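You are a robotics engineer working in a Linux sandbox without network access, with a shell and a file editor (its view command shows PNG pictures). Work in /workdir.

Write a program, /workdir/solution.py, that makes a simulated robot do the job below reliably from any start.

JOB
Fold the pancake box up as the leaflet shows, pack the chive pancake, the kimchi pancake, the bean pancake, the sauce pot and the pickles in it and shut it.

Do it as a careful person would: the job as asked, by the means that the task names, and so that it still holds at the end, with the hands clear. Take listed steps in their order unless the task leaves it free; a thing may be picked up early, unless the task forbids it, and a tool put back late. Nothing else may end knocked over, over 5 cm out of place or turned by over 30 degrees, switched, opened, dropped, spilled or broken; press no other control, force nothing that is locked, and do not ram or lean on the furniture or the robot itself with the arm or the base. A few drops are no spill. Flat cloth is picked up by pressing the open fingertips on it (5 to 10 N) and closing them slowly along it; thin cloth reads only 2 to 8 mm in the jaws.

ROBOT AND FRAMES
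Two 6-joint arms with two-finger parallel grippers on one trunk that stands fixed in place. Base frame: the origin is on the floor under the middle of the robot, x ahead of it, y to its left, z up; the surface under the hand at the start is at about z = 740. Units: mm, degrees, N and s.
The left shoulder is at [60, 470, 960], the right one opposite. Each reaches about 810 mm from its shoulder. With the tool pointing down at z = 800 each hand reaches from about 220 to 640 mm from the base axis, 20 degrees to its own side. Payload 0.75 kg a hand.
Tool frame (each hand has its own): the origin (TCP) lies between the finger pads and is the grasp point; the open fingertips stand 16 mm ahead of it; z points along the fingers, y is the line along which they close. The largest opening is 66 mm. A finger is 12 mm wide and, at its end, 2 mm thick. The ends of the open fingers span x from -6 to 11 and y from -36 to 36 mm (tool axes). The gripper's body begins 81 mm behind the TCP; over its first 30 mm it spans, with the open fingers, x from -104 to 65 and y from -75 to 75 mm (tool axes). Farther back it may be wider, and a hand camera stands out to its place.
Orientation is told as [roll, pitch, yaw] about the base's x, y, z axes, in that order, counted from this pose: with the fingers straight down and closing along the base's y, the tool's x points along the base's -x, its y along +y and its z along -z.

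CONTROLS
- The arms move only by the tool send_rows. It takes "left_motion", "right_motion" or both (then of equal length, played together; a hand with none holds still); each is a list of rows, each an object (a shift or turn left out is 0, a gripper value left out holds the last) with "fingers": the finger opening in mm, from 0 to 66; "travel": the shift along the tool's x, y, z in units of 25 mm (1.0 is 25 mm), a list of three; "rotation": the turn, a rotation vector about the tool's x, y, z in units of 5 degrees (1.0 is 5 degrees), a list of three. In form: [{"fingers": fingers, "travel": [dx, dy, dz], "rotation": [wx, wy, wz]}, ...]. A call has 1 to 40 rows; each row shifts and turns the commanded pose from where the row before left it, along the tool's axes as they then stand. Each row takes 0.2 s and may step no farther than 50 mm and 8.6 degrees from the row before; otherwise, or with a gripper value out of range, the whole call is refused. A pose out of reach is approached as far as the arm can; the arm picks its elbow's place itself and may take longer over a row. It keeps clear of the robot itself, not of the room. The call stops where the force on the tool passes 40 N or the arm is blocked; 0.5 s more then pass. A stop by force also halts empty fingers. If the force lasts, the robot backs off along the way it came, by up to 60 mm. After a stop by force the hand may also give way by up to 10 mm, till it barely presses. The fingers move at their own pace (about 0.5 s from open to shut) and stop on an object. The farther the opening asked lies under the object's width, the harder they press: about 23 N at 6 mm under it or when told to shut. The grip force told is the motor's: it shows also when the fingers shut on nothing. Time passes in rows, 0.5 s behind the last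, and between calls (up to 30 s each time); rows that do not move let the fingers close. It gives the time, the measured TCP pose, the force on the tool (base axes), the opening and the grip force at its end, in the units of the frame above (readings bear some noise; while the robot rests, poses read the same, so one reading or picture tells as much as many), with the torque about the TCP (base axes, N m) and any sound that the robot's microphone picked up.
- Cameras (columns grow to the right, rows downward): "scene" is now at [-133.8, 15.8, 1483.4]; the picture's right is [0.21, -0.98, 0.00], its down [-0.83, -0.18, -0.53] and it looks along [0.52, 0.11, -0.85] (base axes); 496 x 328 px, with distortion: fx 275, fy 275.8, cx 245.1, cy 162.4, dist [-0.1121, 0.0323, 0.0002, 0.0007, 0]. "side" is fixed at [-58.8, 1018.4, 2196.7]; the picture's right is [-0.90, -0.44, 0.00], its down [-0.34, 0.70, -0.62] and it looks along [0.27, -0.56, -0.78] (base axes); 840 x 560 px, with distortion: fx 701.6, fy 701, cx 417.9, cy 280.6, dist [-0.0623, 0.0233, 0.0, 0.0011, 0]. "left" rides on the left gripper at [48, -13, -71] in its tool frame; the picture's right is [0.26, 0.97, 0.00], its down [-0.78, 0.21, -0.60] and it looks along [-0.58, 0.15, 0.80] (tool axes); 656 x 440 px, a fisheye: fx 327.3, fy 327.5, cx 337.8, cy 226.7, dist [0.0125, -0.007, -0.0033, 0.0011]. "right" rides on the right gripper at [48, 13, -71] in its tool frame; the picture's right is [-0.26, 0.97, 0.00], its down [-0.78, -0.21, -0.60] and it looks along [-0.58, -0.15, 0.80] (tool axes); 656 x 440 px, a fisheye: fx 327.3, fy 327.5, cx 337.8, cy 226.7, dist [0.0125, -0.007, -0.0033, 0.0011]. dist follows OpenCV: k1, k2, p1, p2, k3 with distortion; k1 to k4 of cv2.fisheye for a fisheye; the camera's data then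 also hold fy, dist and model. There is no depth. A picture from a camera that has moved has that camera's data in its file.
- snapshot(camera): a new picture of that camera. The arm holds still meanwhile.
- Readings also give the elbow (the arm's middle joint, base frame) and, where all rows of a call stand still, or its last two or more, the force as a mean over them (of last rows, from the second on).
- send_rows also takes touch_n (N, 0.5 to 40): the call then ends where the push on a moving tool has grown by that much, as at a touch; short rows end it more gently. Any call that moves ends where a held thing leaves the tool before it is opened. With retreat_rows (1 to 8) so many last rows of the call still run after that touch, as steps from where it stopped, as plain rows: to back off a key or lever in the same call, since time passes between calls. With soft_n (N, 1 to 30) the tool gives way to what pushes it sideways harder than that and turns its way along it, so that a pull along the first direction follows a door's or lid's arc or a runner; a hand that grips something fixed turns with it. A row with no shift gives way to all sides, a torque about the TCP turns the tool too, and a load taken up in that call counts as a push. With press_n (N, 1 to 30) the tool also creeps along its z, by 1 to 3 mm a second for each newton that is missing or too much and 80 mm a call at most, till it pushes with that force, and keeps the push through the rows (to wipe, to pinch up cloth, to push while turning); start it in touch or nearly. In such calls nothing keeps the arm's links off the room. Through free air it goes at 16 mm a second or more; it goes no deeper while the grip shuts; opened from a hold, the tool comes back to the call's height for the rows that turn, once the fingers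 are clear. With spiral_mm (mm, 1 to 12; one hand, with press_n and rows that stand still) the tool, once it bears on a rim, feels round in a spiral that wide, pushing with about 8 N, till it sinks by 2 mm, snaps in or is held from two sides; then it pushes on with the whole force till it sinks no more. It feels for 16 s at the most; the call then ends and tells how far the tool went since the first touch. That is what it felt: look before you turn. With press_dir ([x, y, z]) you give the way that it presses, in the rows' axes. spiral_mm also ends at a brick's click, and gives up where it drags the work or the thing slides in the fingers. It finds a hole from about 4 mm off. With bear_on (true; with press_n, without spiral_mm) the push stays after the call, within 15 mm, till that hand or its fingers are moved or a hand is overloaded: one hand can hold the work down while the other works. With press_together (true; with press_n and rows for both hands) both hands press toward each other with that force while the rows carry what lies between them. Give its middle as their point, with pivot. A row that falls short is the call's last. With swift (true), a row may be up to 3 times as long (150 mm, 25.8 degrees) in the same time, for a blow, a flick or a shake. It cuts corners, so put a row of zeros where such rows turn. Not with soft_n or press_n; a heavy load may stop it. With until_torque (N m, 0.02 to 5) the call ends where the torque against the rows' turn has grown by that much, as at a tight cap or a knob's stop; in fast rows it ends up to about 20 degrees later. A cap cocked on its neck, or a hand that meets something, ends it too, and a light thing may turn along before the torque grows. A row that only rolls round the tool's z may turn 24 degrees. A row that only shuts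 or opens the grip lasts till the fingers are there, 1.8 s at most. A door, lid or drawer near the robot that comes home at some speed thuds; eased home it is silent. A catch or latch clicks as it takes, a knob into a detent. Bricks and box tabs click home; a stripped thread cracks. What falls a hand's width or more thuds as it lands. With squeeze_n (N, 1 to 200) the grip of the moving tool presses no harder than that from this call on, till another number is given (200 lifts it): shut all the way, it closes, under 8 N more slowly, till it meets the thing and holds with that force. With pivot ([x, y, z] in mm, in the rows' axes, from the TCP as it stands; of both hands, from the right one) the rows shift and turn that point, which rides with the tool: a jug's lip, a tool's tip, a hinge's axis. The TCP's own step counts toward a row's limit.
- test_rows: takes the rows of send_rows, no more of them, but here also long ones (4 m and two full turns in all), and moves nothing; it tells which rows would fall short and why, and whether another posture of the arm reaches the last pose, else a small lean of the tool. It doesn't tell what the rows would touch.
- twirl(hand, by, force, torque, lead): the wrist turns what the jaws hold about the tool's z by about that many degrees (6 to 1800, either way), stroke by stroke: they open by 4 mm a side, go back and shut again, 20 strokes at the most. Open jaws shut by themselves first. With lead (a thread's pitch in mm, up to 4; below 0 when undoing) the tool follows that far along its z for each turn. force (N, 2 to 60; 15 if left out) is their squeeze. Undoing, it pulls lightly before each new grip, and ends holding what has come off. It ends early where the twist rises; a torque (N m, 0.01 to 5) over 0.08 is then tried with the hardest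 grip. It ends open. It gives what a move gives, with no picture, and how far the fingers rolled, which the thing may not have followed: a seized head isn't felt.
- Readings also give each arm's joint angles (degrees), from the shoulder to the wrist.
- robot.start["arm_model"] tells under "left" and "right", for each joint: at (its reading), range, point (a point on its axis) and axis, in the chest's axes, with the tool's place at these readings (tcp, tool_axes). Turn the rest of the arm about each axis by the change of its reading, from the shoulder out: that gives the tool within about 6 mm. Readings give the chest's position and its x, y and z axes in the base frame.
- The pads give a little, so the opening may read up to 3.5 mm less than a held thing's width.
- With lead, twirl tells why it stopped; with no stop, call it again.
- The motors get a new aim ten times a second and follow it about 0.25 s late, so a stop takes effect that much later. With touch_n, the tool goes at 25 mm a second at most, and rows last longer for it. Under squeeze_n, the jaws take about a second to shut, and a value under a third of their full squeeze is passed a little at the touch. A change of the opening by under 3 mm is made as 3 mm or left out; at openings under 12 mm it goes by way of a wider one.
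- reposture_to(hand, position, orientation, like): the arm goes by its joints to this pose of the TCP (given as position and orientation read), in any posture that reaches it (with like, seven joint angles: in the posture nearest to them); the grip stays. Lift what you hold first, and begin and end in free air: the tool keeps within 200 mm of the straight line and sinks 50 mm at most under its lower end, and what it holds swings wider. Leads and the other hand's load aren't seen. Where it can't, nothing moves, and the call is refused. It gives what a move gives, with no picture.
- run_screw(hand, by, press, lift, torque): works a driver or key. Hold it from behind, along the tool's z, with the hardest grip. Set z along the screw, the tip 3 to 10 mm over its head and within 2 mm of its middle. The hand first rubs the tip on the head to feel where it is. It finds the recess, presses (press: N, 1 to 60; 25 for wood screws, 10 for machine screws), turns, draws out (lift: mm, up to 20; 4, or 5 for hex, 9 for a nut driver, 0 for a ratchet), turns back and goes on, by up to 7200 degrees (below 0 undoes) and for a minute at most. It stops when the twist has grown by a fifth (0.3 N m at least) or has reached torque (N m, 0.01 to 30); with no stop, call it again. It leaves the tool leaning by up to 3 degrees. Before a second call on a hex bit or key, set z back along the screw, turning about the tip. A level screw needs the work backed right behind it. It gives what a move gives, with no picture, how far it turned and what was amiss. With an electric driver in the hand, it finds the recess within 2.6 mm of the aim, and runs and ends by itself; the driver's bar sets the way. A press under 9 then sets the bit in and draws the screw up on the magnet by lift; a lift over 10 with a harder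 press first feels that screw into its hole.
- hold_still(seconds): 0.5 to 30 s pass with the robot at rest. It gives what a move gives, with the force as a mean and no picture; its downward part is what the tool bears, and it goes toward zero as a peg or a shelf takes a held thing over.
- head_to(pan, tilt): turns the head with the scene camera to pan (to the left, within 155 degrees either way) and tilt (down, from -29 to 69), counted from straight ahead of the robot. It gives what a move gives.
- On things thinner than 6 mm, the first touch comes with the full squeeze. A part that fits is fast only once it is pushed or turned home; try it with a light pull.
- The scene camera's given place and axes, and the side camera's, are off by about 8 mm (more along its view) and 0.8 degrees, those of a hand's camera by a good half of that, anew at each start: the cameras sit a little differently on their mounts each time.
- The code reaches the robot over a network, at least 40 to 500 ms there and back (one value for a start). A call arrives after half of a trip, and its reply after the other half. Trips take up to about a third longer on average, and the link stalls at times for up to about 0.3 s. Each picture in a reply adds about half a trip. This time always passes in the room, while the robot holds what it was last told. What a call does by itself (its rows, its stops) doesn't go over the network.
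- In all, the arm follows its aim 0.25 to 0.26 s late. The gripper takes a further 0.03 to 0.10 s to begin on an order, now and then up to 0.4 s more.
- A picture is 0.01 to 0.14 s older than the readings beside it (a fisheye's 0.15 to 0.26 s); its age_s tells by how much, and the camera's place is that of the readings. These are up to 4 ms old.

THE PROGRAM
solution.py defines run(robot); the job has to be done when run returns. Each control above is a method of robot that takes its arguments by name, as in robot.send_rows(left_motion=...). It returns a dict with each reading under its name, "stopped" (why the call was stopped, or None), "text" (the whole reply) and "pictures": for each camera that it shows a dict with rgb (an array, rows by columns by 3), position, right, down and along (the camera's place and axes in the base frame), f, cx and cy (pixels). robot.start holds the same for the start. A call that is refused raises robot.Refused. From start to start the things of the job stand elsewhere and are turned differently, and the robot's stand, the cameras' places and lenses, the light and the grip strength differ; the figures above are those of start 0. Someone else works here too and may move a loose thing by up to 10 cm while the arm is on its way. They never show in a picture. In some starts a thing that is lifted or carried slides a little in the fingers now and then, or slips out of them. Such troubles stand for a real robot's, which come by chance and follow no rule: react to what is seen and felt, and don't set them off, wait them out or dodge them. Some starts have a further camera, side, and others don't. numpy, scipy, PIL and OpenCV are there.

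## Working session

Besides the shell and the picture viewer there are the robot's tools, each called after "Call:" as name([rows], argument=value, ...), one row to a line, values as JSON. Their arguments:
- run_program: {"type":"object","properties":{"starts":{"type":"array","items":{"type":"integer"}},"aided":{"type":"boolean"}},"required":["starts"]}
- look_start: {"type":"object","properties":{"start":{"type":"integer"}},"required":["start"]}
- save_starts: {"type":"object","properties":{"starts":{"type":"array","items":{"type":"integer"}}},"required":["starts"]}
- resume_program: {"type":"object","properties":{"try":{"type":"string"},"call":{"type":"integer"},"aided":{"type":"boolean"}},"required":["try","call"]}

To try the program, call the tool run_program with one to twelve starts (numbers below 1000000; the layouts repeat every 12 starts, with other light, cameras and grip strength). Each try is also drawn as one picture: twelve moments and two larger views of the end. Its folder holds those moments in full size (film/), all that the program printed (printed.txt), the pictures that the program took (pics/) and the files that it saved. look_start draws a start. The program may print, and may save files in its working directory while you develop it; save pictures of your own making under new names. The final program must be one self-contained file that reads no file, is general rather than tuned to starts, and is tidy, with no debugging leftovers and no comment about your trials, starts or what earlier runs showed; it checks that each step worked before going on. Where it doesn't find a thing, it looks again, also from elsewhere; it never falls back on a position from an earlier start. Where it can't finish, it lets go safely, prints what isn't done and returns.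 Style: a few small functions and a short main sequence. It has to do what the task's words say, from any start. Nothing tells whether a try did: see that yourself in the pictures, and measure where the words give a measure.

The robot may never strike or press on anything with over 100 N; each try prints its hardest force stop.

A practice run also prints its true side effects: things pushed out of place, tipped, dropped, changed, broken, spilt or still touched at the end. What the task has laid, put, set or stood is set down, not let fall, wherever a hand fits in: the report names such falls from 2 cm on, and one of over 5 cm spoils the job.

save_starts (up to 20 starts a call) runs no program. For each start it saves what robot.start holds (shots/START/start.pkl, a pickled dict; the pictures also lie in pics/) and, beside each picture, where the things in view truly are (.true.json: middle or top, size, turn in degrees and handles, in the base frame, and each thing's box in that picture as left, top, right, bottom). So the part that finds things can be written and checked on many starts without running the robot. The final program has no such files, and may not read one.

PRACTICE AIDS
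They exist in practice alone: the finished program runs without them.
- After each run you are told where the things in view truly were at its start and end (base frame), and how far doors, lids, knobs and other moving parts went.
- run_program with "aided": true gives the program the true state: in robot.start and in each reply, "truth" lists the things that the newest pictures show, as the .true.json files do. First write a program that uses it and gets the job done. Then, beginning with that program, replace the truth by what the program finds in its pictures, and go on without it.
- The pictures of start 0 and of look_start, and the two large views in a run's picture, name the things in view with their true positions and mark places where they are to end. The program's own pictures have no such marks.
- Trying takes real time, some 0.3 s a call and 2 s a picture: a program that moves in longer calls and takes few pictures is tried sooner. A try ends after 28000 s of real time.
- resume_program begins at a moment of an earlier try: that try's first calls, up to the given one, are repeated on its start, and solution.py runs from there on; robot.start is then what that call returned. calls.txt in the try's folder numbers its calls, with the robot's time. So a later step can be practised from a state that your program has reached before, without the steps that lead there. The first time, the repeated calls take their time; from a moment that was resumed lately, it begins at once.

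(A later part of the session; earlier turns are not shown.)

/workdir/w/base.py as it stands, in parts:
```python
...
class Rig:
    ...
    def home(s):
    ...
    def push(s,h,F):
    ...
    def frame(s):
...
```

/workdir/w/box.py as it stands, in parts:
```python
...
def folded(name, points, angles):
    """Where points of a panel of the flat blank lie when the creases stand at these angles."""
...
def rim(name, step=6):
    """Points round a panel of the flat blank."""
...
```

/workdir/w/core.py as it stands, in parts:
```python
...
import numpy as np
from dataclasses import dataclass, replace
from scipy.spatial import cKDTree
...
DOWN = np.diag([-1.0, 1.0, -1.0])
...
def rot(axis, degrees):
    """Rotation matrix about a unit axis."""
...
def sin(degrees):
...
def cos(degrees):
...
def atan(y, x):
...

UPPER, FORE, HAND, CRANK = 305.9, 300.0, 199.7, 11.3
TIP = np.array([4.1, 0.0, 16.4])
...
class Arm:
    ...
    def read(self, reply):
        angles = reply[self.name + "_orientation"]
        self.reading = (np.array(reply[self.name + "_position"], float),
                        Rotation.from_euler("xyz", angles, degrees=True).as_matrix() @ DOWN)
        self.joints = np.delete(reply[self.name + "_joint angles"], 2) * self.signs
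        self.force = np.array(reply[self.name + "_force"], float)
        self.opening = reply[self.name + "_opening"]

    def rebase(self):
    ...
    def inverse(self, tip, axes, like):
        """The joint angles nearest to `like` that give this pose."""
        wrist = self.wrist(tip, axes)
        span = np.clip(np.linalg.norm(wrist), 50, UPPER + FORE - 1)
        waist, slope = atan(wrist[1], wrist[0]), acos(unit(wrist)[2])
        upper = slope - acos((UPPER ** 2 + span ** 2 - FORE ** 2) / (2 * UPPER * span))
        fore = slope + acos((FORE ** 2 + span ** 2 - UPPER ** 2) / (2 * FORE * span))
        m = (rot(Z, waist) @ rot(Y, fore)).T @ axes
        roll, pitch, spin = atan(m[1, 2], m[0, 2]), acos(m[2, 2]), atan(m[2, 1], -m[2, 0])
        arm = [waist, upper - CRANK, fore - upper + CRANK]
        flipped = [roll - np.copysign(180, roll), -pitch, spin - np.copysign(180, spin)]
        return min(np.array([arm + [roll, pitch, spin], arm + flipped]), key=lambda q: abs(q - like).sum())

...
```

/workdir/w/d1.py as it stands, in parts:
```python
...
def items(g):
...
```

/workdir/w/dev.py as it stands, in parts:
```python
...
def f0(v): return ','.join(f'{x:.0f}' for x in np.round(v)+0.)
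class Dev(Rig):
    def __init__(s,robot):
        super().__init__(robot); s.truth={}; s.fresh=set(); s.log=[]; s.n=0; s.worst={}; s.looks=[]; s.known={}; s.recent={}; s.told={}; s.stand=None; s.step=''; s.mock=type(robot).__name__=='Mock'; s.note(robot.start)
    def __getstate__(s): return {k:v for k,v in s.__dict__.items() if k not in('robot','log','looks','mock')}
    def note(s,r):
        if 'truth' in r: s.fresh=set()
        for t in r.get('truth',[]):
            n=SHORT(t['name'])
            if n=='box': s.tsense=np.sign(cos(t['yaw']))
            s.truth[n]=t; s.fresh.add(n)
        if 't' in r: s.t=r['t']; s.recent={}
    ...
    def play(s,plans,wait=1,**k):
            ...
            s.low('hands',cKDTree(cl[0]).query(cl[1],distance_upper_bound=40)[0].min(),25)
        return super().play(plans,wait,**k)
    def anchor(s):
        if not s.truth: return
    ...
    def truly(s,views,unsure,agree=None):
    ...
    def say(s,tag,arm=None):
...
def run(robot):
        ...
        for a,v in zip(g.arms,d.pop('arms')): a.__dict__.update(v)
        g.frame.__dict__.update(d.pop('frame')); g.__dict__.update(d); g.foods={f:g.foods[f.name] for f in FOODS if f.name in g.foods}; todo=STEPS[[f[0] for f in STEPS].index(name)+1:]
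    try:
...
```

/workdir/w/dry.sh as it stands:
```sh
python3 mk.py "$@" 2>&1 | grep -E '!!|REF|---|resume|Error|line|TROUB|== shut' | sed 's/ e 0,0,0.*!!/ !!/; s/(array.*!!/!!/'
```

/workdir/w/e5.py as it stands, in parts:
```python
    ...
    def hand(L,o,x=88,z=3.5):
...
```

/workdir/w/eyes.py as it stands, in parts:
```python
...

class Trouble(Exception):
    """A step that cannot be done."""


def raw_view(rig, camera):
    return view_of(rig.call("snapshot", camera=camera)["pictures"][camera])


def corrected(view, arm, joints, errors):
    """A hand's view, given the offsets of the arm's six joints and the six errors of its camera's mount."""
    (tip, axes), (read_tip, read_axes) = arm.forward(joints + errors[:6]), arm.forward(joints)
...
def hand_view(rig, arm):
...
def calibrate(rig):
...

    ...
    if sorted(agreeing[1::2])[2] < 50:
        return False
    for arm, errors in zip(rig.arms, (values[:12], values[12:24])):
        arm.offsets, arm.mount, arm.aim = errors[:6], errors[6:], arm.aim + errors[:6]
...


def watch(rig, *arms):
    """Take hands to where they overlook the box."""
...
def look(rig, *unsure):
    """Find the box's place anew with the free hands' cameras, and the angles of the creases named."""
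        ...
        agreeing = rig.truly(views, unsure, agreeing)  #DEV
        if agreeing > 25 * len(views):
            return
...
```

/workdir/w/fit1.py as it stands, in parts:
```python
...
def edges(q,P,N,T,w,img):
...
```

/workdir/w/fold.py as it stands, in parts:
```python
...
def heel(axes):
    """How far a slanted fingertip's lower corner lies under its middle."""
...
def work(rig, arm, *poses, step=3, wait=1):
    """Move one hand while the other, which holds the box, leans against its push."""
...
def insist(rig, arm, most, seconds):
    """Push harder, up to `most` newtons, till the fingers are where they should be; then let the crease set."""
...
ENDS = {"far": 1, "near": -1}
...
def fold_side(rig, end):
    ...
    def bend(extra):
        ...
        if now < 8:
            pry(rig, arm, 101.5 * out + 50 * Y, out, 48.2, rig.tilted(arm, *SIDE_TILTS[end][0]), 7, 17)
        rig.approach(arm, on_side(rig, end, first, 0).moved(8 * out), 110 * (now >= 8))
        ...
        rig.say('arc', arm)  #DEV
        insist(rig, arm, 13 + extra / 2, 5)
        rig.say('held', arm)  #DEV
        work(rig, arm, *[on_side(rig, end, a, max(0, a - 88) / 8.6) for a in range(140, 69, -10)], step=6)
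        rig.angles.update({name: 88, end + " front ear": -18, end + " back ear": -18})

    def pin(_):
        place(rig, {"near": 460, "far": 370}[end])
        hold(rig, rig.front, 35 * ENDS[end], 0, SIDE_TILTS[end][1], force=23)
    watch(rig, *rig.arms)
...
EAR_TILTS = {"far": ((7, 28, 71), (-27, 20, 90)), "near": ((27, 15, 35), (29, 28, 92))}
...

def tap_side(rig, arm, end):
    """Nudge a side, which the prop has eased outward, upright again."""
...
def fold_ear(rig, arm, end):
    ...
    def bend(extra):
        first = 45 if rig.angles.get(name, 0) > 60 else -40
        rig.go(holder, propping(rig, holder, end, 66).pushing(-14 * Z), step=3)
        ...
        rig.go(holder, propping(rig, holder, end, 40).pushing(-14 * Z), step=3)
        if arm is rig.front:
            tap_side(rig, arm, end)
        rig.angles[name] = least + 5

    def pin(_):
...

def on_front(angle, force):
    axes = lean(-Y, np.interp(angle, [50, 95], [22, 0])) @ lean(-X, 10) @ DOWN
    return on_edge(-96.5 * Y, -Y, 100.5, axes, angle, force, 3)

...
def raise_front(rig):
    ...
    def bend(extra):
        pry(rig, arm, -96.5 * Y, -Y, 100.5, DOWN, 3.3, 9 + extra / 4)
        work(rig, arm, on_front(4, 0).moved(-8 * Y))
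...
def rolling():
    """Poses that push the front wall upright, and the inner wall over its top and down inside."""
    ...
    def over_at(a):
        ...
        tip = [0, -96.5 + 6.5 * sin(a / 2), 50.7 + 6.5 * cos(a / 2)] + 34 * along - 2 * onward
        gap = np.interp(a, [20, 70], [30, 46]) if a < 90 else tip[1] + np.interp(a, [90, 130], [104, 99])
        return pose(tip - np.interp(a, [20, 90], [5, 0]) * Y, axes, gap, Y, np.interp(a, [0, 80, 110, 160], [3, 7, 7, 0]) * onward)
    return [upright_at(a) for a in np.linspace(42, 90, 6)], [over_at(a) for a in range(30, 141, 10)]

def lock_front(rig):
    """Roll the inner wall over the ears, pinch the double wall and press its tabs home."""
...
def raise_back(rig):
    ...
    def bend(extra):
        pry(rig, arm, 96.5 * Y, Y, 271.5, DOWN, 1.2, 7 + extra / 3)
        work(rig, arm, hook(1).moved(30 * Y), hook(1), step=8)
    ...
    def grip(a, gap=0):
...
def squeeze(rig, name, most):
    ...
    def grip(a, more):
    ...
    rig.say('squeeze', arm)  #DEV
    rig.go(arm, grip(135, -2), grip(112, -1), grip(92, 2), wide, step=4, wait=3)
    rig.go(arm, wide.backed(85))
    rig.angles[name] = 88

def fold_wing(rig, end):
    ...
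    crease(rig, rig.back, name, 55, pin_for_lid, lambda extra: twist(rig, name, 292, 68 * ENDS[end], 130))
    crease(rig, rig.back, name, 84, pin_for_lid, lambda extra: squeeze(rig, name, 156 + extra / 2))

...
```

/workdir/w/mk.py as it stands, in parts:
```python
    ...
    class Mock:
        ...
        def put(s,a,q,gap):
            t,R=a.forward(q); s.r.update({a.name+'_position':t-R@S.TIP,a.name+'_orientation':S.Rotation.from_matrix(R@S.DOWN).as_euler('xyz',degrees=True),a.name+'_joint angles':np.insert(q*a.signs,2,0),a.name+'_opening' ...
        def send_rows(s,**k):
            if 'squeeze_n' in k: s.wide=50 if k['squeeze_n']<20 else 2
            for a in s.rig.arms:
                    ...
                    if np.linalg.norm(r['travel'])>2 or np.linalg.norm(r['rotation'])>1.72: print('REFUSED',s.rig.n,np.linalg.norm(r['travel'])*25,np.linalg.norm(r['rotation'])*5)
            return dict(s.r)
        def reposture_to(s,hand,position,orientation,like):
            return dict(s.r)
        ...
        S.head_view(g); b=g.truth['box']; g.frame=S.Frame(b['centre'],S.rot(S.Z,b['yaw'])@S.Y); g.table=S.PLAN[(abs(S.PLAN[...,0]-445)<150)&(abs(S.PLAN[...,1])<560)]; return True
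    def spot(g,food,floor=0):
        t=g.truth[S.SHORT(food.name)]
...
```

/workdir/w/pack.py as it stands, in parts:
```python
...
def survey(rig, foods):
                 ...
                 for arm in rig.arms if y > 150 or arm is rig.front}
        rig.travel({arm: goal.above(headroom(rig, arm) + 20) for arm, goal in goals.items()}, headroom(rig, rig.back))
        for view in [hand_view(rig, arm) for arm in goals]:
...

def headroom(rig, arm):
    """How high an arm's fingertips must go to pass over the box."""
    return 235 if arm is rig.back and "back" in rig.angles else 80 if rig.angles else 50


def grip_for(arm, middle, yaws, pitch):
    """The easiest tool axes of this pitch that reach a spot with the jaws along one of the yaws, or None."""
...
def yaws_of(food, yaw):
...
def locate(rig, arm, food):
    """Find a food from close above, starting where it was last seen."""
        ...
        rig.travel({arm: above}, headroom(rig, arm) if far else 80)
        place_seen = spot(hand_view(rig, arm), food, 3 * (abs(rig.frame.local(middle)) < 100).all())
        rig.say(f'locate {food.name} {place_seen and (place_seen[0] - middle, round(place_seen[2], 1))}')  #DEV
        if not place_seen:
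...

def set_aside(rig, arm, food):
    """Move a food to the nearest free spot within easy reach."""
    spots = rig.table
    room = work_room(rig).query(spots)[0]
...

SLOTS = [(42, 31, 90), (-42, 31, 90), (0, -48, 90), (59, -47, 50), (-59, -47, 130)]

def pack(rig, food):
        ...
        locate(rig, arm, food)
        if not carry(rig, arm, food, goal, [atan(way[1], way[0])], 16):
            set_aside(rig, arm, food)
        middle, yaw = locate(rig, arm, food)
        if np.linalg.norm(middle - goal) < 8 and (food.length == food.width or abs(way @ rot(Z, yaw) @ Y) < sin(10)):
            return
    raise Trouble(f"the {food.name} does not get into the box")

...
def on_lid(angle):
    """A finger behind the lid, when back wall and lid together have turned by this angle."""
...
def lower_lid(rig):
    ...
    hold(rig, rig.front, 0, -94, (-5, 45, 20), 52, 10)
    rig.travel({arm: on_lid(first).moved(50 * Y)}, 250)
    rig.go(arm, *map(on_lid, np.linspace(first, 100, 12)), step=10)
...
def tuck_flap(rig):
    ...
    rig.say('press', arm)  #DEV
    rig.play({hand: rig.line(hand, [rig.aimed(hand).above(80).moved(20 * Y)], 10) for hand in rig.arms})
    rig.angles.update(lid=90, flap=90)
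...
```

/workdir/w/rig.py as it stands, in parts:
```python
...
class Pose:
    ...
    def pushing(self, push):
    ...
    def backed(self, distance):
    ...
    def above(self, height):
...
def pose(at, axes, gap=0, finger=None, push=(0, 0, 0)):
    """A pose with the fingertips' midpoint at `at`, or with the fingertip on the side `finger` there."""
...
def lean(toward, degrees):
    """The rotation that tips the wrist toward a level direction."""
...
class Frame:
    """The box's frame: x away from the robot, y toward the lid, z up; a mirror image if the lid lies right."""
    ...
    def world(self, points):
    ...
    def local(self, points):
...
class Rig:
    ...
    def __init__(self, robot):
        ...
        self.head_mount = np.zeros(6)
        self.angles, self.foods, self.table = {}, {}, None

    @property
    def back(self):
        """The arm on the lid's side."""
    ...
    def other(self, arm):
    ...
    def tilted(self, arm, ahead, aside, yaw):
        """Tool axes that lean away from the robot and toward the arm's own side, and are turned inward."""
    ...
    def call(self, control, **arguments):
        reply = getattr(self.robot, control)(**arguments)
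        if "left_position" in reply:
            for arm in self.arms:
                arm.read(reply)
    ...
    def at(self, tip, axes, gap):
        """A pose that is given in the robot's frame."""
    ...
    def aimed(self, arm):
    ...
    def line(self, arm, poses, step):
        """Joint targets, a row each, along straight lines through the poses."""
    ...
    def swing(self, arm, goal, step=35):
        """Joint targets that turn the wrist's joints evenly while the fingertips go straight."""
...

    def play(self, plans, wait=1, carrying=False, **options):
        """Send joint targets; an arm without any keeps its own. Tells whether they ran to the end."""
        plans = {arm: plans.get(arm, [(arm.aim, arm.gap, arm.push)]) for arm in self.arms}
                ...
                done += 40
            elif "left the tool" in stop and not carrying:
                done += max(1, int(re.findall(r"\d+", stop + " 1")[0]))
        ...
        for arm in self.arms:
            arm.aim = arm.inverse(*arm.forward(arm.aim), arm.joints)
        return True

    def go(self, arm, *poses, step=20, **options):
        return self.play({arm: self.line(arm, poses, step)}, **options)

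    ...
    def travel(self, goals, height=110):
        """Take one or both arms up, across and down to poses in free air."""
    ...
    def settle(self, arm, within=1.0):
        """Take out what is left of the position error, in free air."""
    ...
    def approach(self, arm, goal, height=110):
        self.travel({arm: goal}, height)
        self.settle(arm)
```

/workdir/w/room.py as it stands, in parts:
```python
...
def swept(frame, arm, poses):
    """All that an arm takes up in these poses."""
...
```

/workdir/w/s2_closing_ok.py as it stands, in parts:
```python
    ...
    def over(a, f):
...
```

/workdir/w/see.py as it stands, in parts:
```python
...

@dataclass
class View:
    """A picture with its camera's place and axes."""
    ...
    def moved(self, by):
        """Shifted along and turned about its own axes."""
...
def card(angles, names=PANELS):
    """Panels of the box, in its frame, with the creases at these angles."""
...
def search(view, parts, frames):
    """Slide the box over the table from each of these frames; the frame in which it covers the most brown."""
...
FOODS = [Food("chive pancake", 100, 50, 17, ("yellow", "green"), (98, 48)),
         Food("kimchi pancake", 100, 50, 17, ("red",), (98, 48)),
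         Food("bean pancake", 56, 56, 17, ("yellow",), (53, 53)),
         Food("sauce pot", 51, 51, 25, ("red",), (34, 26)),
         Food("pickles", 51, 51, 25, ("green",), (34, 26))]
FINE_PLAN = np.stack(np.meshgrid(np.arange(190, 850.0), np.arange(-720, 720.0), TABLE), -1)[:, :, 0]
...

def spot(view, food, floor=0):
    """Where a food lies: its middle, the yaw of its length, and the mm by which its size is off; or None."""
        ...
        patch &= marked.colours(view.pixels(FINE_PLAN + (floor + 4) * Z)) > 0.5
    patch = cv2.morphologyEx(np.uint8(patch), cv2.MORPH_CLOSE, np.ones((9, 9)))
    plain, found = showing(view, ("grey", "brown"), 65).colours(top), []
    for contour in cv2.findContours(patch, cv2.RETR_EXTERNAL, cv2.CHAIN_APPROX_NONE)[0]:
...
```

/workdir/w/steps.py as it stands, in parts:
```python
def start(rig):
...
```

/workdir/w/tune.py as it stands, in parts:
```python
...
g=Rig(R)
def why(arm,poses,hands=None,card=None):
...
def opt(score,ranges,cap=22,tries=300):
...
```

```bash
cd /workdir/w; mkdir -p bak45; cp core.py rig.py box.py see.py eyes.py fold.py pack.py dev.py steps.py mk.py bak45/; cat > ed.py <<'E'
def sub(f,*pairs):
    s=open(f).read()
    for a,b in zip(pairs[::2],pairs[1::2]):
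        assert s.count(a)==1,(f,s.count(a),a)
        s=s.replace(a,b)
    open(f,'w').write(s)
def redef(f,name,new):
    import re
    s=open(f).read(); m=re.search(r'^def '+name+r'\(.*?(?=^\S|\Z)',s,re.S|re.M); m=re.search(r'^def '+name+r'\(.*\n(?:(?:[ \t].*)?\n)*',s,re.M); assert m,name
    tail='\n\n' if m.end()<len(s) else ''
    open(f,'w').write(s[:m.start()]+(new.strip('\n')+'\n'+tail if new else '')+s[m.end():])
E
python3 - <<'E'
from ed import *
sub('core.py','''        self.force = np.array(reply[self.name + "_force"], float)
        self.opening = reply[self.name + "_opening"]
''','''        self.force = np.array(reply[self.name + "_force"], float)  #DEV
        self.opening, self.grip = reply[self.name + "_opening"], reply[self.name + "_grip_force"]
''')
sub('rig.py','''@dataclass
class Pose:''','''class Trouble(Exception):
    """A step that cannot be done."""


class Stopped(Trouble):
    """A move that the robot broke off."""


@dataclass
class Pose:''',
'''        self.angles, self.foods, self.table = {}, {}, None
''','''        self.angles, self.foods, self.packed, self.table, self.clicks = {}, {}, [], None, 0
''',
'''        if "left_position" in reply:
''','''        self.clicks += str(reply.get("heard")).count("click")
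        if "left_position" in reply:
''',
''' keeps its own. Tells whether they ran to the end."""''',''' keeps its own."""''',
'''                return False
''','''                raise Stopped(stop)
''','''arm.joints)
        return True
''','''arm.joints)
''','''        return self.play({arm: self.line(arm, poses, step)}, **options)''','''        self.play({arm: self.line(arm, poses, step)}, **options)''',
'''        self.travel({arm: goal}, height)
        self.settle(arm)
''','''        self.travel({arm: goal}, height)
        self.settle(arm)

    def let_go(self):
        """Open both hands a little and draw them back."""
        for arm in self.arms:
            loose = self.aimed(arm).moved(0, gap=min(arm.opening + 16, 66), push=0 * Z)
            with suppress(Stopped):
                self.go(arm, loose, wait=3, squeeze_n=200)
                self.go(arm, loose.backed(50), step=10)

    @contextmanager
    def trying(self):
        """Let go if a move is broken off, so that the step can be begun again."""
        try:
            yield
        except Stopped:
            self.let_go()
''')
sub('core.py','from dataclasses','from contextlib import contextmanager, suppress\nfrom dataclasses')
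sub('eyes.py','''class Trouble(Exception):
    """A step that cannot be done."""


''','','agreeing > 25 * len','agreeing > 45 * len')
redef('fold.py','crease','''
def pinned(rig, holder, pin):
    """Have a hand pin the box, and see that the box has not moved before it got there."""
    tries = 0
    while not holder.push.any():
        if (tries := tries + 1) > 4:
            raise Trouble("the box cannot be held down")
        pin(rig)
        meant = rig.aimed(holder).at
        look(rig)
        if np.linalg.norm(rig.aimed(holder).at - meant) > 5:
            watch(rig, holder)


def crease(rig, arm, name, least, pin, bend):
    """Pin the box and bend a crease, a little farther each time, till it stays at `least` degrees or more."""
    for extra in (0, 4, 7, 9, 10):
        with rig.trying():
            pinned(rig, rig.other(arm), pin)
            bend(extra)
        watch(rig, *[hand for hand in rig.arms if hand is arm or not hand.push.any()])
        look(rig, name)
        if rig.angles[name] >= least - extra / 3:
            return
    raise Trouble(f"the box's {name} does not stay folded")
''')
redef('fold.py','prying','')
redef('fold.py','pry','''
def pry(rig, arm, hinge, out, length, axes, lift, push, heights):
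    """Press an open finger on a flat panel's edge and lift it by friction, so that a fingertip then fits under it."""
    def finger(reach, z, slope, inward=0, upward=0):
        return pose(hinge + reach * out + (z + heel(axes)) * Z, lean(out, slope) @ axes, 66, out, upward * Z - inward * out)
    r = length - 1
    rig.approach(arm, finger(r + 7, 10, 10))
    for top in heights:
        work(rig, arm, finger(r + 6, 0, 10, 0, -3), finger(r, 0, 10, 0.4 * push, -3), finger(r, 0, 12, push, -2), step=2)
        rig.say('in', arm)  #DEV
        work(rig, arm, *[finger(r * cos(a), r * sin(a), 12 + a / 3, push, lift * min(a / 18, 1) - push * sin(a))
                         for a in np.linspace(0, top, 7)[1:]], step=5, wait=3)
        rig.say('lift', arm)  #DEV
        work(rig, arm, finger(r * cos(0.7 * top), r * sin(0.7 * top), 12 + top / 4.5, 0.6 * push),
             *[finger(reach, r * sin(top / 3), 12 + top / 4.5) for reach in (r, r + 7)], step=5)
''')
redef('fold.py','tap_side','')
sub('fold.py','[0]), 7, 17)','[0]), 7, 17, (8, 36))','13 + extra / 2, 5)','15 + extra / 2, 5)','[1], force=23)','[1])',
'> 60 else -40','> 60 else -55','''        if arm is rig.front:
            tap_side(rig, arm, end)
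''','','9 + extra / 4)','9 + extra / 4, (9, 32))','7 + extra / 3)','7 + extra / 3, (36,))',
'''            rig.angles.update({name: 88, end + " front ear": -18, end + " back ear": -18})'''[4:],'''        rig.angles.update({name: 88, end + " front ear": -22, end + " back ear": -22})''',
'''        gap = np.interp(a, [20, 70], [30, 46]) if a < 90 else tip[1] + np.interp(a, [90, 130], [104, 99])
        return pose(tip - np.interp(a, [20, 90], [5, 0]) * Y, axes, gap, Y, np.interp(a, [0, 80, 110, 160], [3, 7, 7, 0]) * onward)''',
'''        return pose(tip - np.interp(a, [20, 90], [5, 0]) * Y, axes, np.interp(a, [20, 70, 110, 140], [30, 56, 56, 42]), Y,
                    np.interp(a, [0, 80, 110, 160], [3, 7, 7, 0]) * onward)''')
redef('fold.py','lock_front','''
def tap_side(rig, end):
    """Nudge a side, which the prop has eased outward, upright again."""
    arm, sign, axes = rig.front, ENDS[end], rig.tilted(rig.front, *EAR_TILTS[end][0])
    shaft = 15 * axes[:, 2] / axes[2, 2]
    touch = pose([sign * (103 + max(8 - sign * shaft[0], 4)), -74 - shaft[1], 34], axes)
    rig.travel({arm: touch.moved(26 * sign * X)})
    work(rig, arm, touch.pushing(-2 * sign * X))
    rig.say('tap', arm)  #DEV
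    work(rig, arm, touch.moved(22 * sign * X))


def seat_tabs(rig, axes):
    """Pinch the double wall at its foot, then press on its top. Tells whether the tabs clicked home."""
    arm, clicks = rig.front, rig.clicks
    for _ in range(3):
        work(rig, arm, pose([0, -85, 7], axes, 28, push=-8 * Z))
        insist(rig, arm, 20, 0.5)
        rig.say('down', arm)  #DEV
        work(rig, arm, pose([0, -93.3, 7], axes, 8), pose([0, -93.3, 7], axes), step=2, wait=5)
        rig.say('shut', arm)  #DEV
        if arm.opening < 12:
            break
    work(rig, arm, pose([0, -93.3, 4], axes, push=-6 * Z), step=2, wait=5)
    pinched = arm.opening < 12
    work(rig, arm, pose([0, -93.3, 8], axes, 24), wait=5)
    rig.go(arm, pose([0, -93.3, 70], axes, 24))
    if pinched:
        ridge = pose([0, -90, 53], rig.tilted(arm, 0, 0, -60))
        rig.approach(arm, ridge.moved(10 * Z), 70)
        rig.go(arm, ridge, ridge.pushing(-26 * Z), step=3, wait=3)
        rig.say('press', arm)  #DEV
    return rig.clicks > clicks


def lock_front(rig):
    """Roll the inner wall over the ears and press its tabs home."""
    arm, (up, over) = rig.front, rolling()
    axes, seated = over[0].axes, False

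    def bend(_):
        nonlocal seated
        if rig.angles["front"] < 80:
            for end in ENDS:
                tap_side(rig, end)
            rig.approach(arm, up[0].moved(-25 * Y))
            work(rig, arm, *up, step=8)
            rig.say('up', arm)  #DEV
            work(rig, arm, *over, pose([0, -85, 20], axes, 28, push=-5 * Z), step=5)
            rig.say('over', arm)  #DEV
        else:
            rig.approach(arm, pose([0, -90, 20], axes, 36))
        rig.angles = dict.fromkeys([*rig.angles, "top", "inner"], 89.5)
        seated = seat_tabs(rig, axes)
    for _ in range(3):
        if not seated:
            crease(rig, arm, "front", 83, pin_for_front, bend)
''')
E
grep -n "def sweep" -A3 eyes.py | head -3
```

```text
104:def sweep(rig, views, name):
105-    """Try a crease at all its angles, with the crease that carries it, and keep what agrees best."""
106-    parent, now = PANELS[name][0], rig.angles.setdefault(name, 0)
```

```bash
cd /workdir/w; python3 - <<'E'
from ed import *
redef('fold.py','rolling','''
def rolling(front, curl):
    """A fingertip on the inner wall, at this angle of the front wall and this sum of the two creases above it."""
    a = front + curl - 90
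    tip = folded("inner", np.array([0, -184.5, -1]), {"front": front, "top": curl / 2, "inner": curl / 2})
    return pose(tip - np.interp(a, [0, 20, 90], [1.5, 5, 0]) * Y, lean(-Y, np.interp(a, [-30, 5], [25, 0])) @ AT_FRONT,
                np.interp(a, [-50, 5, 20, 70, 110, 140], [0, 30, 30, 56, 56, 42]), Y,
                np.interp(a, [-45, 0, 80, 110, 160], [0, 3, 7, 7, 0]) * rot(X, -a) @ Y)
''')
sub('fold.py','''def on_front(angle, force):
    axes = lean(-Y, np.interp(angle, [50, 95], [22, 0])) @ lean(-X, 10) @ DOWN
''','''AT_FRONT = lean(-X, 10) @ DOWN


def on_front(angle, force):
    axes = lean(-Y, np.interp(angle, [50, 95], [22, 0])) @ AT_FRONT
''','def seat_tabs(rig, axes)','def seat_tabs(rig)','arm, clicks = rig.front, rig.clicks','arm, axes = rig.front, AT_FRONT',
''' then press on its top. Tells whether the tabs clicked home."""''',''' then press on its top."""''','''    return rig.clicks > clicks
''','')
redef('fold.py','lock_front','''
def lock_front(rig):
    """Roll the inner wall over the ears and press its tabs in, till they are heard to click."""
    arm, clicks = rig.front, rig.clicks
    straight = [(front, 0) for front in np.linspace(42, 90, 6)] + [(90, curl) for curl in range(30, 141, 10)]
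    curled = [(48, 50), (48, 75), (48, 100), (64, 100), (80, 100), (95, 100), (95, 115), (92, 130), (90, 140)]

    def bend(_):
        astride = pose([0, -85, 20], AT_FRONT, 28, push=-5 * Z)
        if rig.angles["front"] < 80:
            for end in ENDS:
                tap_side(rig, end)
            path = [rolling(*angles) for angles in (curled if "inner" in rig.angles else straight)]
            rig.approach(arm, path[0].moved(-25 * Y, push=0 * Z))
            work(rig, arm, *path, astride, step=5)
            rig.say('over', arm)  #DEV
        else:
            rig.approach(arm, pose([0, -90, 20], AT_FRONT, 36))
        rig.angles = dict.fromkeys([*rig.angles, "top", "inner"], 89.5)
        seat_tabs(rig)
    for _ in range(3):
        if rig.clicks == clicks:
            crease(rig, arm, "front", 83, pin_for_front, bend)
''')
sub('see.py','''def spot(view, food, floor=0):''','''def spot(view, food, floor=0, beside=()):''',
'''    patch = cv2.morphologyEx(np.uint8(patch), cv2.MORPH_CLOSE, np.ones((9, 9)))
''','''    patch = np.uint8(patch)
    for other, middle, yaw in beside:
        corners = cv2.boxPoints((tuple((middle - FINE_PLAN[0, 0])[:2]), (other.length + 4, other.width + 4), float(yaw)))
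        cv2.fillConvexPoly(patch, np.int32(corners + 0.5), 0)
    patch = cv2.morphologyEx(patch, cv2.MORPH_CLOSE, np.ones((9, 9)))
''')
redef('pack.py','headroom','''
def headroom(rig, arm):
    """How high an arm's fingertips must go to pass over the box."""
    return max(80, card(rig.angles).edges[:, 0, 2].max() + 35 if arm is rig.back else 0) if rig.angles else 50
''')
sub('pack.py','''        place_seen = spot(hand_view(rig, arm), food, 3 * (abs(rig.frame.local(middle)) < 100).all())
''','''        beside = [(other, *rig.foods[other]) for other in rig.packed if other.length > other.width]
        place_seen = spot(hand_view(rig, arm), food, 3 * (abs(rig.frame.local(middle)) < 100).all(), beside)
''','(42, 31, 90), (-42, 31, 90)','(45, 32, 90), (-45, 32, 90)')
redef('pack.py','carry','''
def take_hold(rig, arm, food):
    """Close the jaws step by step till they feel the food. Tells whether they do."""
    around = rig.aimed(arm)
    for gap in food.width - np.arange(2, 15, 3.1):
        rig.go(arm, around.moved(0, gap=gap), wait=3, squeeze_n=4)
        rig.say(f'step {gap:.1f} {arm.opening:.1f} {arm.grip:.1f}')  #DEV
        if arm.grip > 1.8:
            return True
    return arm.grip > 1


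def carry(rig, arm, food, goal, yaws, steepest):
    """Pick a food up and set it down at `goal`. Tells whether the arm reaches both places."""
    middle, yaw = rig.foods[food]
    for pitch in range(0, steepest + 1, 4):
        take, leave = grip_for(arm, middle, yaws_of(food, yaw), pitch), grip_for(arm, goal, yaws, pitch)
        if take is not None and leave is not None:
            break
    else:
        return False
    depth = max(food.height - 14, 3 + heel(take))
    start, end = (rig.at(at + depth * Z + 8 * axes[:, 2] * [1, 1, 0], axes, 66) for at, axes in ((middle, take), (goal, leave)))
    rig.approach(arm, start.moved(25 * Z), 60)
    rig.go(arm, start, step=8)
    rig.say(f'down {pitch}', arm)  #DEV
    if take_hold(rig, arm, food):
        start.gap = end.gap = arm.gap
        rig.go(arm, start.above(headroom(rig, arm)), step=12, carrying=True)
        rig.play({arm: rig.swing(arm, end.above(headroom(rig, arm)), 20)}, carrying=True)
        rig.go(arm, end.above(65), step=15, carrying=True)
    rig.say(f'carried {arm.grip:.1f}', arm); rig.truly([hand_view(rig, arm)], [])  #DEV
    if held := arm.grip > 0.7:
        rig.settle(arm)
        rig.go(arm, end.moved(10 * Z), step=8)
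        rig.go(arm, end, step=3, wait=2)
        rig.foods[food] = goal, atan(leave[1, 0], leave[0, 0])
        rig.say('set', arm)  #DEV
    loose = rig.aimed(arm).moved(0, gap=food.width + 4 if held else 66)
    rig.go(arm, loose, wait=4)
    rig.go(arm, loose.above(70), step=10, squeeze_n=200)
    return True
''')
sub('pack.py','''            set_aside(rig, arm, food)
            locate(rig, arm, food)
''','''            with rig.trying():
                set_aside(rig, arm, food)
            locate(rig, arm, food)
''','''        if not carry(rig, arm, food, goal, [atan(way[1], way[0])], 16):
            set_aside(rig, arm, food)
''','''        with rig.trying():
            if not carry(rig, arm, food, goal, [atan(way[1], way[0])], 16):
                set_aside(rig, arm, food)
''','''< sin(10)):
''','''< sin(10)):
            rig.packed.append(food)
''','on_lid(first).moved(50 * Y)}, 250)','on_lid(first).backed(65)}, 250)')
sub('mk.py',"a.name+'_opening':gap}","a.name+'_opening':gap,a.name+'_grip_force':3*(gap>a.gap)}","s.wide=50 if","s.wide=46 if","def spot(g,food,floor=0)","def spot(g,food,floor=0,beside=0)",
"            return dict(s.r)\n        def repo","            return dict(s.r,heard='click'*int(min(a.push[2] for a in s.rig.arms)<-25))\n        def repo")
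sub('dev.py','''        return super().play(plans,wait,**k)
''','''        if s.fine and not s.mock:
            n=max(map(len,plans.values()))
            for i in range(0,n,s.fine): super().play({a:p[i:i+s.fine] or p[-1:] for a,p in plans.items()},wait*(i+s.fine>=n),**k)
            return
        return super().play(plans,wait,**k)
''','class Dev(Rig):\n','class Dev(Rig):\n    fine=0\n')
E
export OMP_NUM_THREADS=1 OPENBLAS_NUM_THREADS=1; sh dry.sh steps.py dry=0,7
```

```text
--- start 0
37 carried 3.0 !! clear Bleaf:-8
64 arc !! nside Bplat:43 hands:25
89 arc !! fside Bq2:3
176 tap !! lock Freach:12
181 tap !! lock Fcard:6
187 over !! lock Fcard:6
196 press !! lock hands:21
198 look !! lock hands:24
203 look !! back hands:17
219 grip !! fwing Breach:5 Bleaf:7
220 twist !! fwing Bleaf:7 Bcard:5
225 look !! fwing Bcard:5
231 squeeze !! fwing Bcard:2
235 look !! fwing Bcard:2
240 twist !! nwing Bcard:5
245 look !! nwing Bcard:5
251 squeeze !! nwing Bcard:6
255 look !! nwing Bcard:8
260 twist !! flap Bcard:2
265 look !! flap Bcard:2
288 look !! kimchi Freach:7
339 carried 3.0 !! sauce Breach:-6
359 carried 3.0 !! pickles Breach:12
382 fork !! shut hands:20
384 push !! shut hands:24
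390 look !! shut Freach:-5
391 == shut t=1705
--- start 7
32 down 16 !! clear Bleaf:-50
33 step 54.0 54.0 0.0 !! clear Bleaf:-50
34 step 50.9 50.9 0.0 !! clear Bleaf:-50
35 step 47.8 47.8 0.0 !! clear Bleaf:-50
36 step 44.7 46.0 3.0 !! clear Bleaf:-50
39 carried 3.0 !! clear Bleaf:-45
47 place 41 20.0 !! nside Freach:5
51 drag !! nside Freach:8
66 arc !! nside Bplat:43 hands:25
91 arc !! fside Bq2:3
178 tap !! lock Freach:12
183 tap !! lock Fcard:6
189 over !! lock Fcard:6
198 press !! lock hands:21
200 look !! lock hands:24
205 look !! back hands:17
221 grip !! fwing Breach:5 Bleaf:7
222 twist !! fwing Bleaf:7 Bcard:5
227 look !! fwing Bcard:5
233 squeeze !! fwing Bcard:2
237 look !! fwing Bcard:2
242 twist !! nwing Bcard:5
247 look !! nwing Bcard:5
253 squeeze !! nwing Bcard:6
257 look !! nwing Bcard:8
262 twist !! flap Bcard:2
267 look !! flap Bcard:2
282 carried 3.0 !! chive Breach:-6
291 look !! kimchi Breach:7
324 carried 3.0 !! bean Breach:-6
335 locate sauce pot !! sauce Fleaf:-20
338 down 32 !! sauce Fleaf:-111
339 step 49.0 49.0 0.0 !! sauce Fleaf:-108
340 step 45.9 46.0 3.0 !! sauce Fleaf:-107
343 carried 3.0 !! sauce Fleaf:-103
357 down 4 !! sauce Fleaf:-29
358 step 49.0 49.0 0.0 !! sauce Fleaf:-29
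359 step 45.9 46.0 3.0 !! sauce Fleaf:-29
362 carried 3.0 !! sauce Fleaf:-24
404 fork !! shut hands:20
406 push !! shut hands:24
412 look !! shut Freach:-5
413 == shut t=1783
```

```bash
cd /workdir/w; cat tune.py; sed -n 1,70p room.py | grep -E "^def|\"\"\""
```

```text
from ds import *
for f in('core','rig','box','see','room','eyes','fold'): exec(compile(open(f+'.py').read(),f+'.py','exec'))
class R: start=pickle.load(open('../shots/7/start.pkl','rb'))
g=Rig(R)
def why(arm,poses,hands=None,card=None):
    out={}; last=None
    for p in poses:
        tip,axes=g.frame.world_pose(p); q=arm.inverse(tip,axes,EASY if last is None else last)
        f,b=hull(arm,q,p.gap); P=np.vstack([f,b]); x,y,z=P.T
        d=dict(reach=590-np.linalg.norm(arm.wrist(tip,axes)),q2=5*(69-q[1]),q4=2*(168-abs(q[3])),q5=3*min(123-q[4],q[4]+102),sing=2*(abs(q[4])-8),q6=2*(168-abs(q[5])),plat=np.hypot(np.maximum(x-175,0),np.maximum(z-833,0)).min()-40,leaf=np.where((abs(y)<330)&(z<1020),615+.4*(z-740)-x,99).min(),table=b[:,2].min()-760)
        if hands: d['hands']=hands.query(P,distance_upper_bound=70)[0].min()-12
        if card: d['card']=3*(card.query(P,distance_upper_bound=30)[0].min()-3)
        for k,v in d.items(): out[k]=min(out.get(k,99),v)
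        last=q
    k=min(out,key=out.get); return round(out[k],1),k
def opt(score,ranges,cap=22,tries=300):
    least,liked,most=np.array(ranges,float).T; rnd=np.random.default_rng(0)
    worth=lambda v:min(score(*v)[0],cap)-10*np.linalg.norm((v-liked)/(most-least+1e-9))
    top,tw=liked,worth(liked); first=score(*liked)
    for s in np.geomspace(.4,.02,tries):
        v=np.clip(top+s*(most-least)*rnd.normal(size=len(top))*(rnd.random(len(top))<.5),least,most).round()
        if (n:=worth(v))>tw: top,tw=v,n
    print(*first,'->',top.astype(int).tolist(),*score(*top))
if __name__=='__main__':
    for end,x in(('near',450),('near',440),('far',370),('far',395)):
        g.frame=Frame([x,0],Y); out=ENDS[end]*X; g.angles={'near side':90} if end=='far' else {}
        def sc(a,hx,hy,h0,h1,h2):
            SIDE_TILTS[end]=((0,a,90),(h0,h1,h2)); P=prying(101.5*out+50*Y,out,48.2,g.tilted(g.back,0,a,90),0,0)
            path=[P[0][0].above(110),P[0][1],P[1][-1],on_side(g,end,8,0).moved(8*out)]+[on_side(g,end,t,0) for t in(50,90,125,160)]
            return min(why(g.back,path),why(g.front,[pose([hx,hy,7],g.tilted(g.front,h0,h1,h2))],swept(g.frame,g.back,path)))
        s=ENDS[end]; T=SIDE_TILTS[end]; print(end,x,end=' '); opt(sc,[(10,T[0][1],45),sorted([20*s,35*s,40*s]),(-40,0,20),(-20,0,20),(15,36,50),(0,T[1][2],130)],tries=150)
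    g.frame=Frame([395,0],Y); g.angles={'near side':88,'far side':88}
    for name,(t,y,h) in list(EARS.items()):
        arm=g.back if 'back' in name else g.front; H=g.other(arm); s=ENDS[name.split()[0]]; cd=cKDTree(g.frame.world(walls(g.angles,[name.split()[0]+' side'])))
        def sc(*v):
            EARS[name]=(v[:3],v[3],v[4:]); path=[on_ear(g,arm,name,a,0) for a in(-40,20,70,120,165 if arm is g.back else 150)]; path+=[path[0].above(75),path[2].above(110)]
            return min(why(arm,path),why(H,[propping(g,H,name,66)],swept(g.frame,arm,path),cd),why(H,[propping(g,H,name,40).above(110)]))
        print(name,end=' '); opt(sc,[(-30,t[0],30),(0,t[1],40),(-20,t[2],120),(-70,y,70),sorted([-22*s,h[0],-38*s]),(0,h[1],50),(65,h[2],115)]); g.angles[name]=88
def shell(*spans, step=14):
def hull(arm, q, gap):
    """Points on the fingers, and on the rest of the hand and the forearm, in the robot's frame."""
def slack(frame, arm, poses, hands=None, card=None):
    """By how many mm a path keeps within the arm's range and clear of the room, the other hand and the card."""
def swept(frame, arm, poses):
    """All that an arm takes up in these poses."""
def best(score, *ranges, tries=250):
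    """The values that score highest; each range is (least, liked, most)."""
```

```bash
cd /workdir/w; export OMP_NUM_THREADS=1 OPENBLAS_NUM_THREADS=1; python3 - <<'E'
from tune import *
g.frame=Frame([395,0],Y); A={'near side':88,'far side':88,'front':47,**{f'{e} {w} ear':88 for e in ENDS for w in('front','back')}}
cd=cKDTree(g.frame.world(np.vstack([folded(n,rim(n),A) for n in('front','top','inner')])))
H=swept(g.frame,g.back,[pose([13,38,7],g.tilted(g.back,8,27,68))])
for end,sign in ENDS.items():
    def sc(*v):
        axes=g.tilted(g.front,*v); shaft=15*axes[:,2]/axes[2,2]; t=pose([sign*(103+max(8-sign*shaft[0],4)),-70-shaft[1],34],axes)
        return why(g.front,[t,t.moved(26*sign*X),t.moved(26*sign*X).above(110)],H,cd)
    t=EAR_TILTS[end][0]; opt(sc,[(-30,t[0],30),(0,t[1],40),(-40,t[2],120)],tries=200)
def sc(*v):
    o=[]
    for sign in(1,-1):
        axes=g.tilted(g.front,*v); shaft=15*axes[:,2]/axes[2,2]; t=pose([sign*(103+max(8-sign*shaft[0],4)),-70-shaft[1],34],axes)
        o+=[why(g.front,[t,t.moved(26*sign*X),t.moved(26*sign*X).above(110)],H,cd)]
    return min(o)
opt(sc,[(-30,0,30),(0,15,40),(-90,20,120)],tries=200)
opt(lambda *v:why(g.front,[pose([0,-90,53],g.tilted(g.front,*v))],H),[(-20,0,20),(0,0,4),(-90,-60,-45)],cap=30,tries=100)
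E
```

```text
0.4 reach -> [3, 34, 114] 23.4 hands
15.0 hands -> [27, 14, 21] 22.8 hands
-9.2 plat -> [3, 20, 17] -6.5 plat
12.1 hands -> [0, 0, -74] 29.8 hands
```

```bash
cd /workdir/w; python3 - <<'E'
from ed import *
sub('fold.py','''def tap_side(rig, end):''','''TAP_TILTS = {"far": (3, 34, 110), "near": (27, 14, 21)}


def tap_side(rig, end):''','rig.tilted(rig.front, *EAR_TILTS[end][0])','rig.tilted(rig.front, *TAP_TILTS[end])','-74 - shaft','-70 - shaft','0, 0, -60))','0, 0, -74))')
sub('core.py','50, UPPER + FORE - 1)','50, REACH)','UPPER, FORE, HAND, CRANK = 305.9, 300.0, 199.7, 11.3','UPPER, FORE, HAND, CRANK, REACH = 305.9, 300.0, 199.7, 11.3, 597')
sub('pack.py','.above(80).moved(20 * Y)]','.above(80)]')
E
cat > x1.py <<'E'

def finely(f,n):
    def g(rig,*a):
        rig.fine=n
        try: f(rig,*a)
        finally: rig.fine=0
    return g
squeeze=finely(squeeze,4); lower_lid=finely(lower_lid,4); tuck_flap=finely(tuck_flap,6)
E
python3 mk.py steps.py+x1.py resume=045_start110:back
```

```text
resume 045_start110 call 370
```

Call:
resume_program(try="045_start110", call=370, aided=true)

```text
start 110: the program crashed; ended at 1434 s after 177 calls; force stops 0; side effects: none; picture: runs/046_start110/film.png
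truly, at the start (base frame, mm): pancake box middle [401.0, 91.0, 741.0], turned 151.0 degrees; chive pancake middle [344.0, 363.0, 748.0], turned 100.0 degrees; pancake box inside top [400.0, 89.0, 743.0], turned 151.0 degrees; kimchi pancake middle [463.0, 398.0, 748.0], turned 125.0 degrees; bean pancake middle [577.0, 325.0, 748.0], turned 36.0 degrees; sauce pot middle [457.0, -281.0, 752.0], turned -26.0 degrees; pickles middle [509.0, -423.0, 752.0], turned -104.0 degrees; pancake box inner wall middle [487.0, 244.0, 741.0], turned to 0.0 degrees (shut 90.0, open 0.0); pancake box wall top middle [473.0, 220.0, 741.0], turned to -0.0 degrees (shut 90.0, open 0.0); pancake box front wall middle [460.0, 196.0, 741.0], turned to -0.0 degrees (shut 90.0, open 0.0); pancake box right front ear middle [351.0, 259.0, 741.0], turned to -0.0 degrees (shut 90.0, open 0.0); pancake box back wall middle [342.0, -15.0, 741.0], turned to -0.0 degrees (shut 90.0, open 0.0); pancake box lid middle [286.0, -116.0, 741.0], turned to 0.0 degrees (shut 90.0, open 0.0); pancake box left front ear middle [570.0, 136.0, 741.0], turned to -0.0 degrees (shut 90.0, open 0.0); pancake box left back ear middle [452.0, -75.0, 741.0], turned to 0.0 degrees (shut 90.0, open 0.0); pancake box left lid wing middle [386.0, -175.0, 741.0], turned to 0.0 degrees (shut 90.0, open 0.0)
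truly, at the end (base frame, mm): pancake box middle [400.0, -1.0, 741.0], turned 178.0 degrees; chive pancake middle [446.0, 28.0, 751.0], turned 88.0 degrees; pancake box inside top [400.0, -3.0, 743.0], turned 178.0 degrees; kimchi pancake middle [463.0, 398.0, 748.0], turned 125.0 degrees; bean pancake middle [577.0, 325.0, 748.0], turned 36.0 degrees; sauce pot middle [591.0, -402.0, 752.0], turned -46.0 degrees; pickles middle [509.0, -423.0, 752.0], turned -104.0 degrees; pancake box wall top middle [403.0, 92.0, 790.0], turned to 84.4 degrees (shut 90.0, open 0.0); pancake box left front ear middle [475.0, 90.0, 766.0], turned to 89.6 degrees (shut 90.0, open 0.0); pancake box inner wall middle [403.0, 89.0, 767.0], turned to 94.7 degrees (shut 90.0, open 0.0); pancake box front wall middle [403.0, 96.0, 766.0], turned to 89.4 degrees (shut 90.0, open 0.0); pancake box left side middle [502.0, -4.0, 766.0], turned to 90.0 degrees (shut 90.0, open 0.0); pancake box right front ear middle [331.0, 94.0, 766.0], turned to 89.6 degrees (shut 90.0, open 0.0); pancake box lid flap middle [392.0, -297.0, 874.0], turned to 57.0 degrees (shut 90.0, open 0.0); pancake box left back ear middle [473.0, -92.0, 765.0], turned to 98.7 degrees (shut 90.0, open 0.0); pancake box right side middle [299.0, 2.0, 766.0], turned to 89.9 degrees (shut 90.0, open 0.0)
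truly, parts that move: pancake box inner wall turns from 90 (shut) to 0 (open) degrees: 0 at the start, 0 to 109.1 on the way, 94.7 at the end; pancake box wall top turns from 90 (shut) to 0 (open) degrees: -0 at the start, -0.3 to 97.6 on the way, 84.4 at the end; pancake box front wall turns from 90 (shut) to 0 (open) degrees: -0 at the start, -0 to 90.5 on the way, 89.4 at the end; pancake box right front ear turns from 90 (shut) to 0 (open) degrees: -0 at the start, -43.9 to 144.2 on the way, 89.6 at the end; pancake box back wall turns from 90 (shut) to 0 (open) degrees: -0 at the start, -0 to 69.3 on the way, 15.7 at the end; pancake box lid turns from 90 (shut) to 0 (open) degrees: 0 at the start, 0 to 23.2 on the way, 17.3 at the end; pancake box left front ear turns from 90 (shut) to 0 (open) degrees: -0 at the start, -62.5 to 151.3 on the way, 89.6 at the end; pancake box left back ear turns from 90 (shut) to 0 (open) degrees: 0 at the start, -62.5 to 171 on the way, 98.7 at the end
Traceback (most recent call last):
  File "solution.py", line 1708, in run
    g.step=name; f(g,*args); g.mark(name)
                             ~~~~~~^^^^^^
  File "solution.py", line 1699, in mark
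    s.say(f'== {name} t={s.t:.0f}'); pickle.dump((s.n,{**s.__getstate__(),'arms':[a.__dict__ for a in s.arms],'frame':s.frame.__dict__,'foods':{f.name:v for f,v in s.foods.items()}}),open(f'ck_{name}.pkl','wb'))
                                     ~~~~~~~~~~~^^^^^^^^^^^^^^^^^^^^^^^^^^^^^^^^^^^^^^^^^^^^^^^^^^^^^^^^^^^^^^^^^^^^^^^^^^^^^^^^^^^^^^^^^^^^^^^^^^^^^^^^^^^^^^^^^^^^^^^^^^^^^^^^^^^^^^^^^^^^^^^^^^^^^^^^^^^^^^^^^^^
_pickle.PicklingError: Can't pickle <class '<run_path>.Food'>: import of module '<run_path>' failed
```

```bash
cd /workdir/w; python3 - <<'E'
from ed import *
sub('dev.py',"'foods':{f.name:v for f,v in s.foods.items()}}","'foods':{f.name:v for f,v in s.foods.items()},'packed':[f.name for f in s.packed]}","if f.name in g.foods};","if f.name in g.foods}; g.packed=[f for f in FOODS if f.name in g.packed];")
E
python3 lh.py 46 110 "far lid wing,near lid wing" 1; cat ../runs/046_start110/notes.txt | sed -E 's/ P 0,0,0 F [-0-9,]+//; s/(far|near) (back|front) ear=[0-9\/]+ //g' | cut -c1-80 | tr '\n' ';'
```

```text
110 far lid wing |fwing:127(twist) 74 69 75(touch) 91 107 123 133 152 167 172(squee) 160 140 128 114 102
110 near lid wing |nwing:128(twist) 74 69 73(touch) 88 102 117 139 155 164 160(squee) 98 95 84
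377 grip e 3,0,0 g2;378 twist e 1,-3,1 g2;384 look[125] far wing=64 box 0,2,1,0;397 touch e -5,0,0 g56 box 0,2,1,0;  STOP 400 stopped in row 3 (right hand): the held thing left the tool; the comm;  STOP 402 stopped in row 4 (right hand): the held thing left the tool; the comm;  STOP 403 stopped in row 4 (right hand): the held thing left the tool; the comm;  STOP 404 stopped in row 4 (right hand): the held thing left the tool; the comm;405 squeeze e 3,8,7 g19 box -3,3,2,0;417 look[117] far wing=99;417 == fwing t=1090;424 grip e 0,0,0 g2;425 twist e 1,-2,1 g2;431 look[127] near wing=69;446 touch e 2,0,0 g54;  STOP 450 stopped in row 4 (right hand): the held thing left the tool; the comm;  STOP 451 stopped in row 4 (right hand): the held thing left the tool; the comm;453 squeeze e 2,-1,4 g22;465 look[130] near wing=84;465 == nwing t=1218;472 grip e -1,-2,0 g2;473 twist e -1,1,-1 g2;479 look[128] flap=58;479 == flap t=1264;485 look[238] ;488 locate chive pancake (array([-0.4,  3.4,  0. ]), np.float64(1.8));493 down 8 e 2,0,1 g66;494 step 48.0 47.0 0.0;495 step 44.9 43.8 0.0;496 step 41.8 40.9 0.0;497 step 38.7 36.8 0.1;498 step 35.6 36.8 0.1;498 carried 0.1 e 1,-1,0 g37;504 locate chive pancake None;514 locate chive pancake (array([-1.3,  5.1,  0. ]), np.float64(1.8));519 look[239] ;522 locate chive pancake (array([-0.3,  0.2,  0. ]), np.float64(1.8));528 down 8 e -1,1,-1 g66;  STOP 529 stopped in row 4 (left hand): the held thing left the tool; the comma;529 step 48.0 47.3 1.2;530 step 44.9 46.1 1.4;531 step 41.8 46.1 1.2;532 step 38.7 46.1 0.8;533 step 35.6 46.1 1.8;537 carried 1.6 e -1,-1,0 g46;541 set e 0,0,0 g46;547 locate chive pancake (array([-0.1, -0.8,  0. ]), np.float64(2.1));547 == chive t=1434;
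```

```bash
cd /workdir/w; python3 - <<'E'
from ed import *
sub('fold.py','''    rig.go(arm, grip(135, -2), grip(112, -1), grip(92, 2), wide, step=4, wait=3)
    rig.go(arm, wide.backed(85))
    rig.angles[name] = 88''','''    loose = grip(118, 0).moved(0, gap=66)
    rig.go(arm, grip(135, -2), grip(118, 0), loose, step=4, wait=3)
    rig.go(arm, loose.backed(85))
    rig.angles[name] = 94''','156 + extra / 2','151 + extra')
sub('rig.py','wait=1, carrying=False, **options','wait=1, **options',' in stop and not carrying:',' in stop:')
s=open('pack.py').read().replace(', carrying=True',''); open('pack.py','w').write(s)
sub('pack.py','np.arange(2, 15, 3.1)','np.arange(-1, 15, 3.1)','wait=3, squeeze_n=4','wait=3, squeeze_n=5','return arm.grip > 1\n','return arm.grip > 0.6\n','arm.grip > 0.7','arm.grip > 0.5')
sub('x1.py','squeeze=finely(squeeze,4); ','')
E
export OMP_NUM_THREADS=1 OPENBLAS_NUM_THREADS=1; sh dry.sh steps.py dry=0 | tail -18; python3 mk.py steps.py+x1.py resume=045_start110:back
```

```text
221 grip !! fwing Breach:5 Bleaf:7
222 twist !! fwing Bleaf:7 Bcard:5
227 look !! fwing Bcard:5
233 squeeze !! fwing Bcard:2
237 look !! fwing Bcard:2
242 twist !! nwing Bcard:5
247 look !! nwing Bcard:5
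253 squeeze !! nwing Bcard:8
257 look !! nwing Bcard:9
262 twist !! flap Bcard:2
267 look !! flap Bcard:2
291 look !! kimchi Freach:7
345 carried 3.0 !! sauce Breach:-1
366 carried 3.0 !! pickles Breach:12
389 fork !! shut hands:20
391 push !! shut hands:24
397 look !! shut Freach:8
398 == shut t=1706
resume 045_start110 call 370
```

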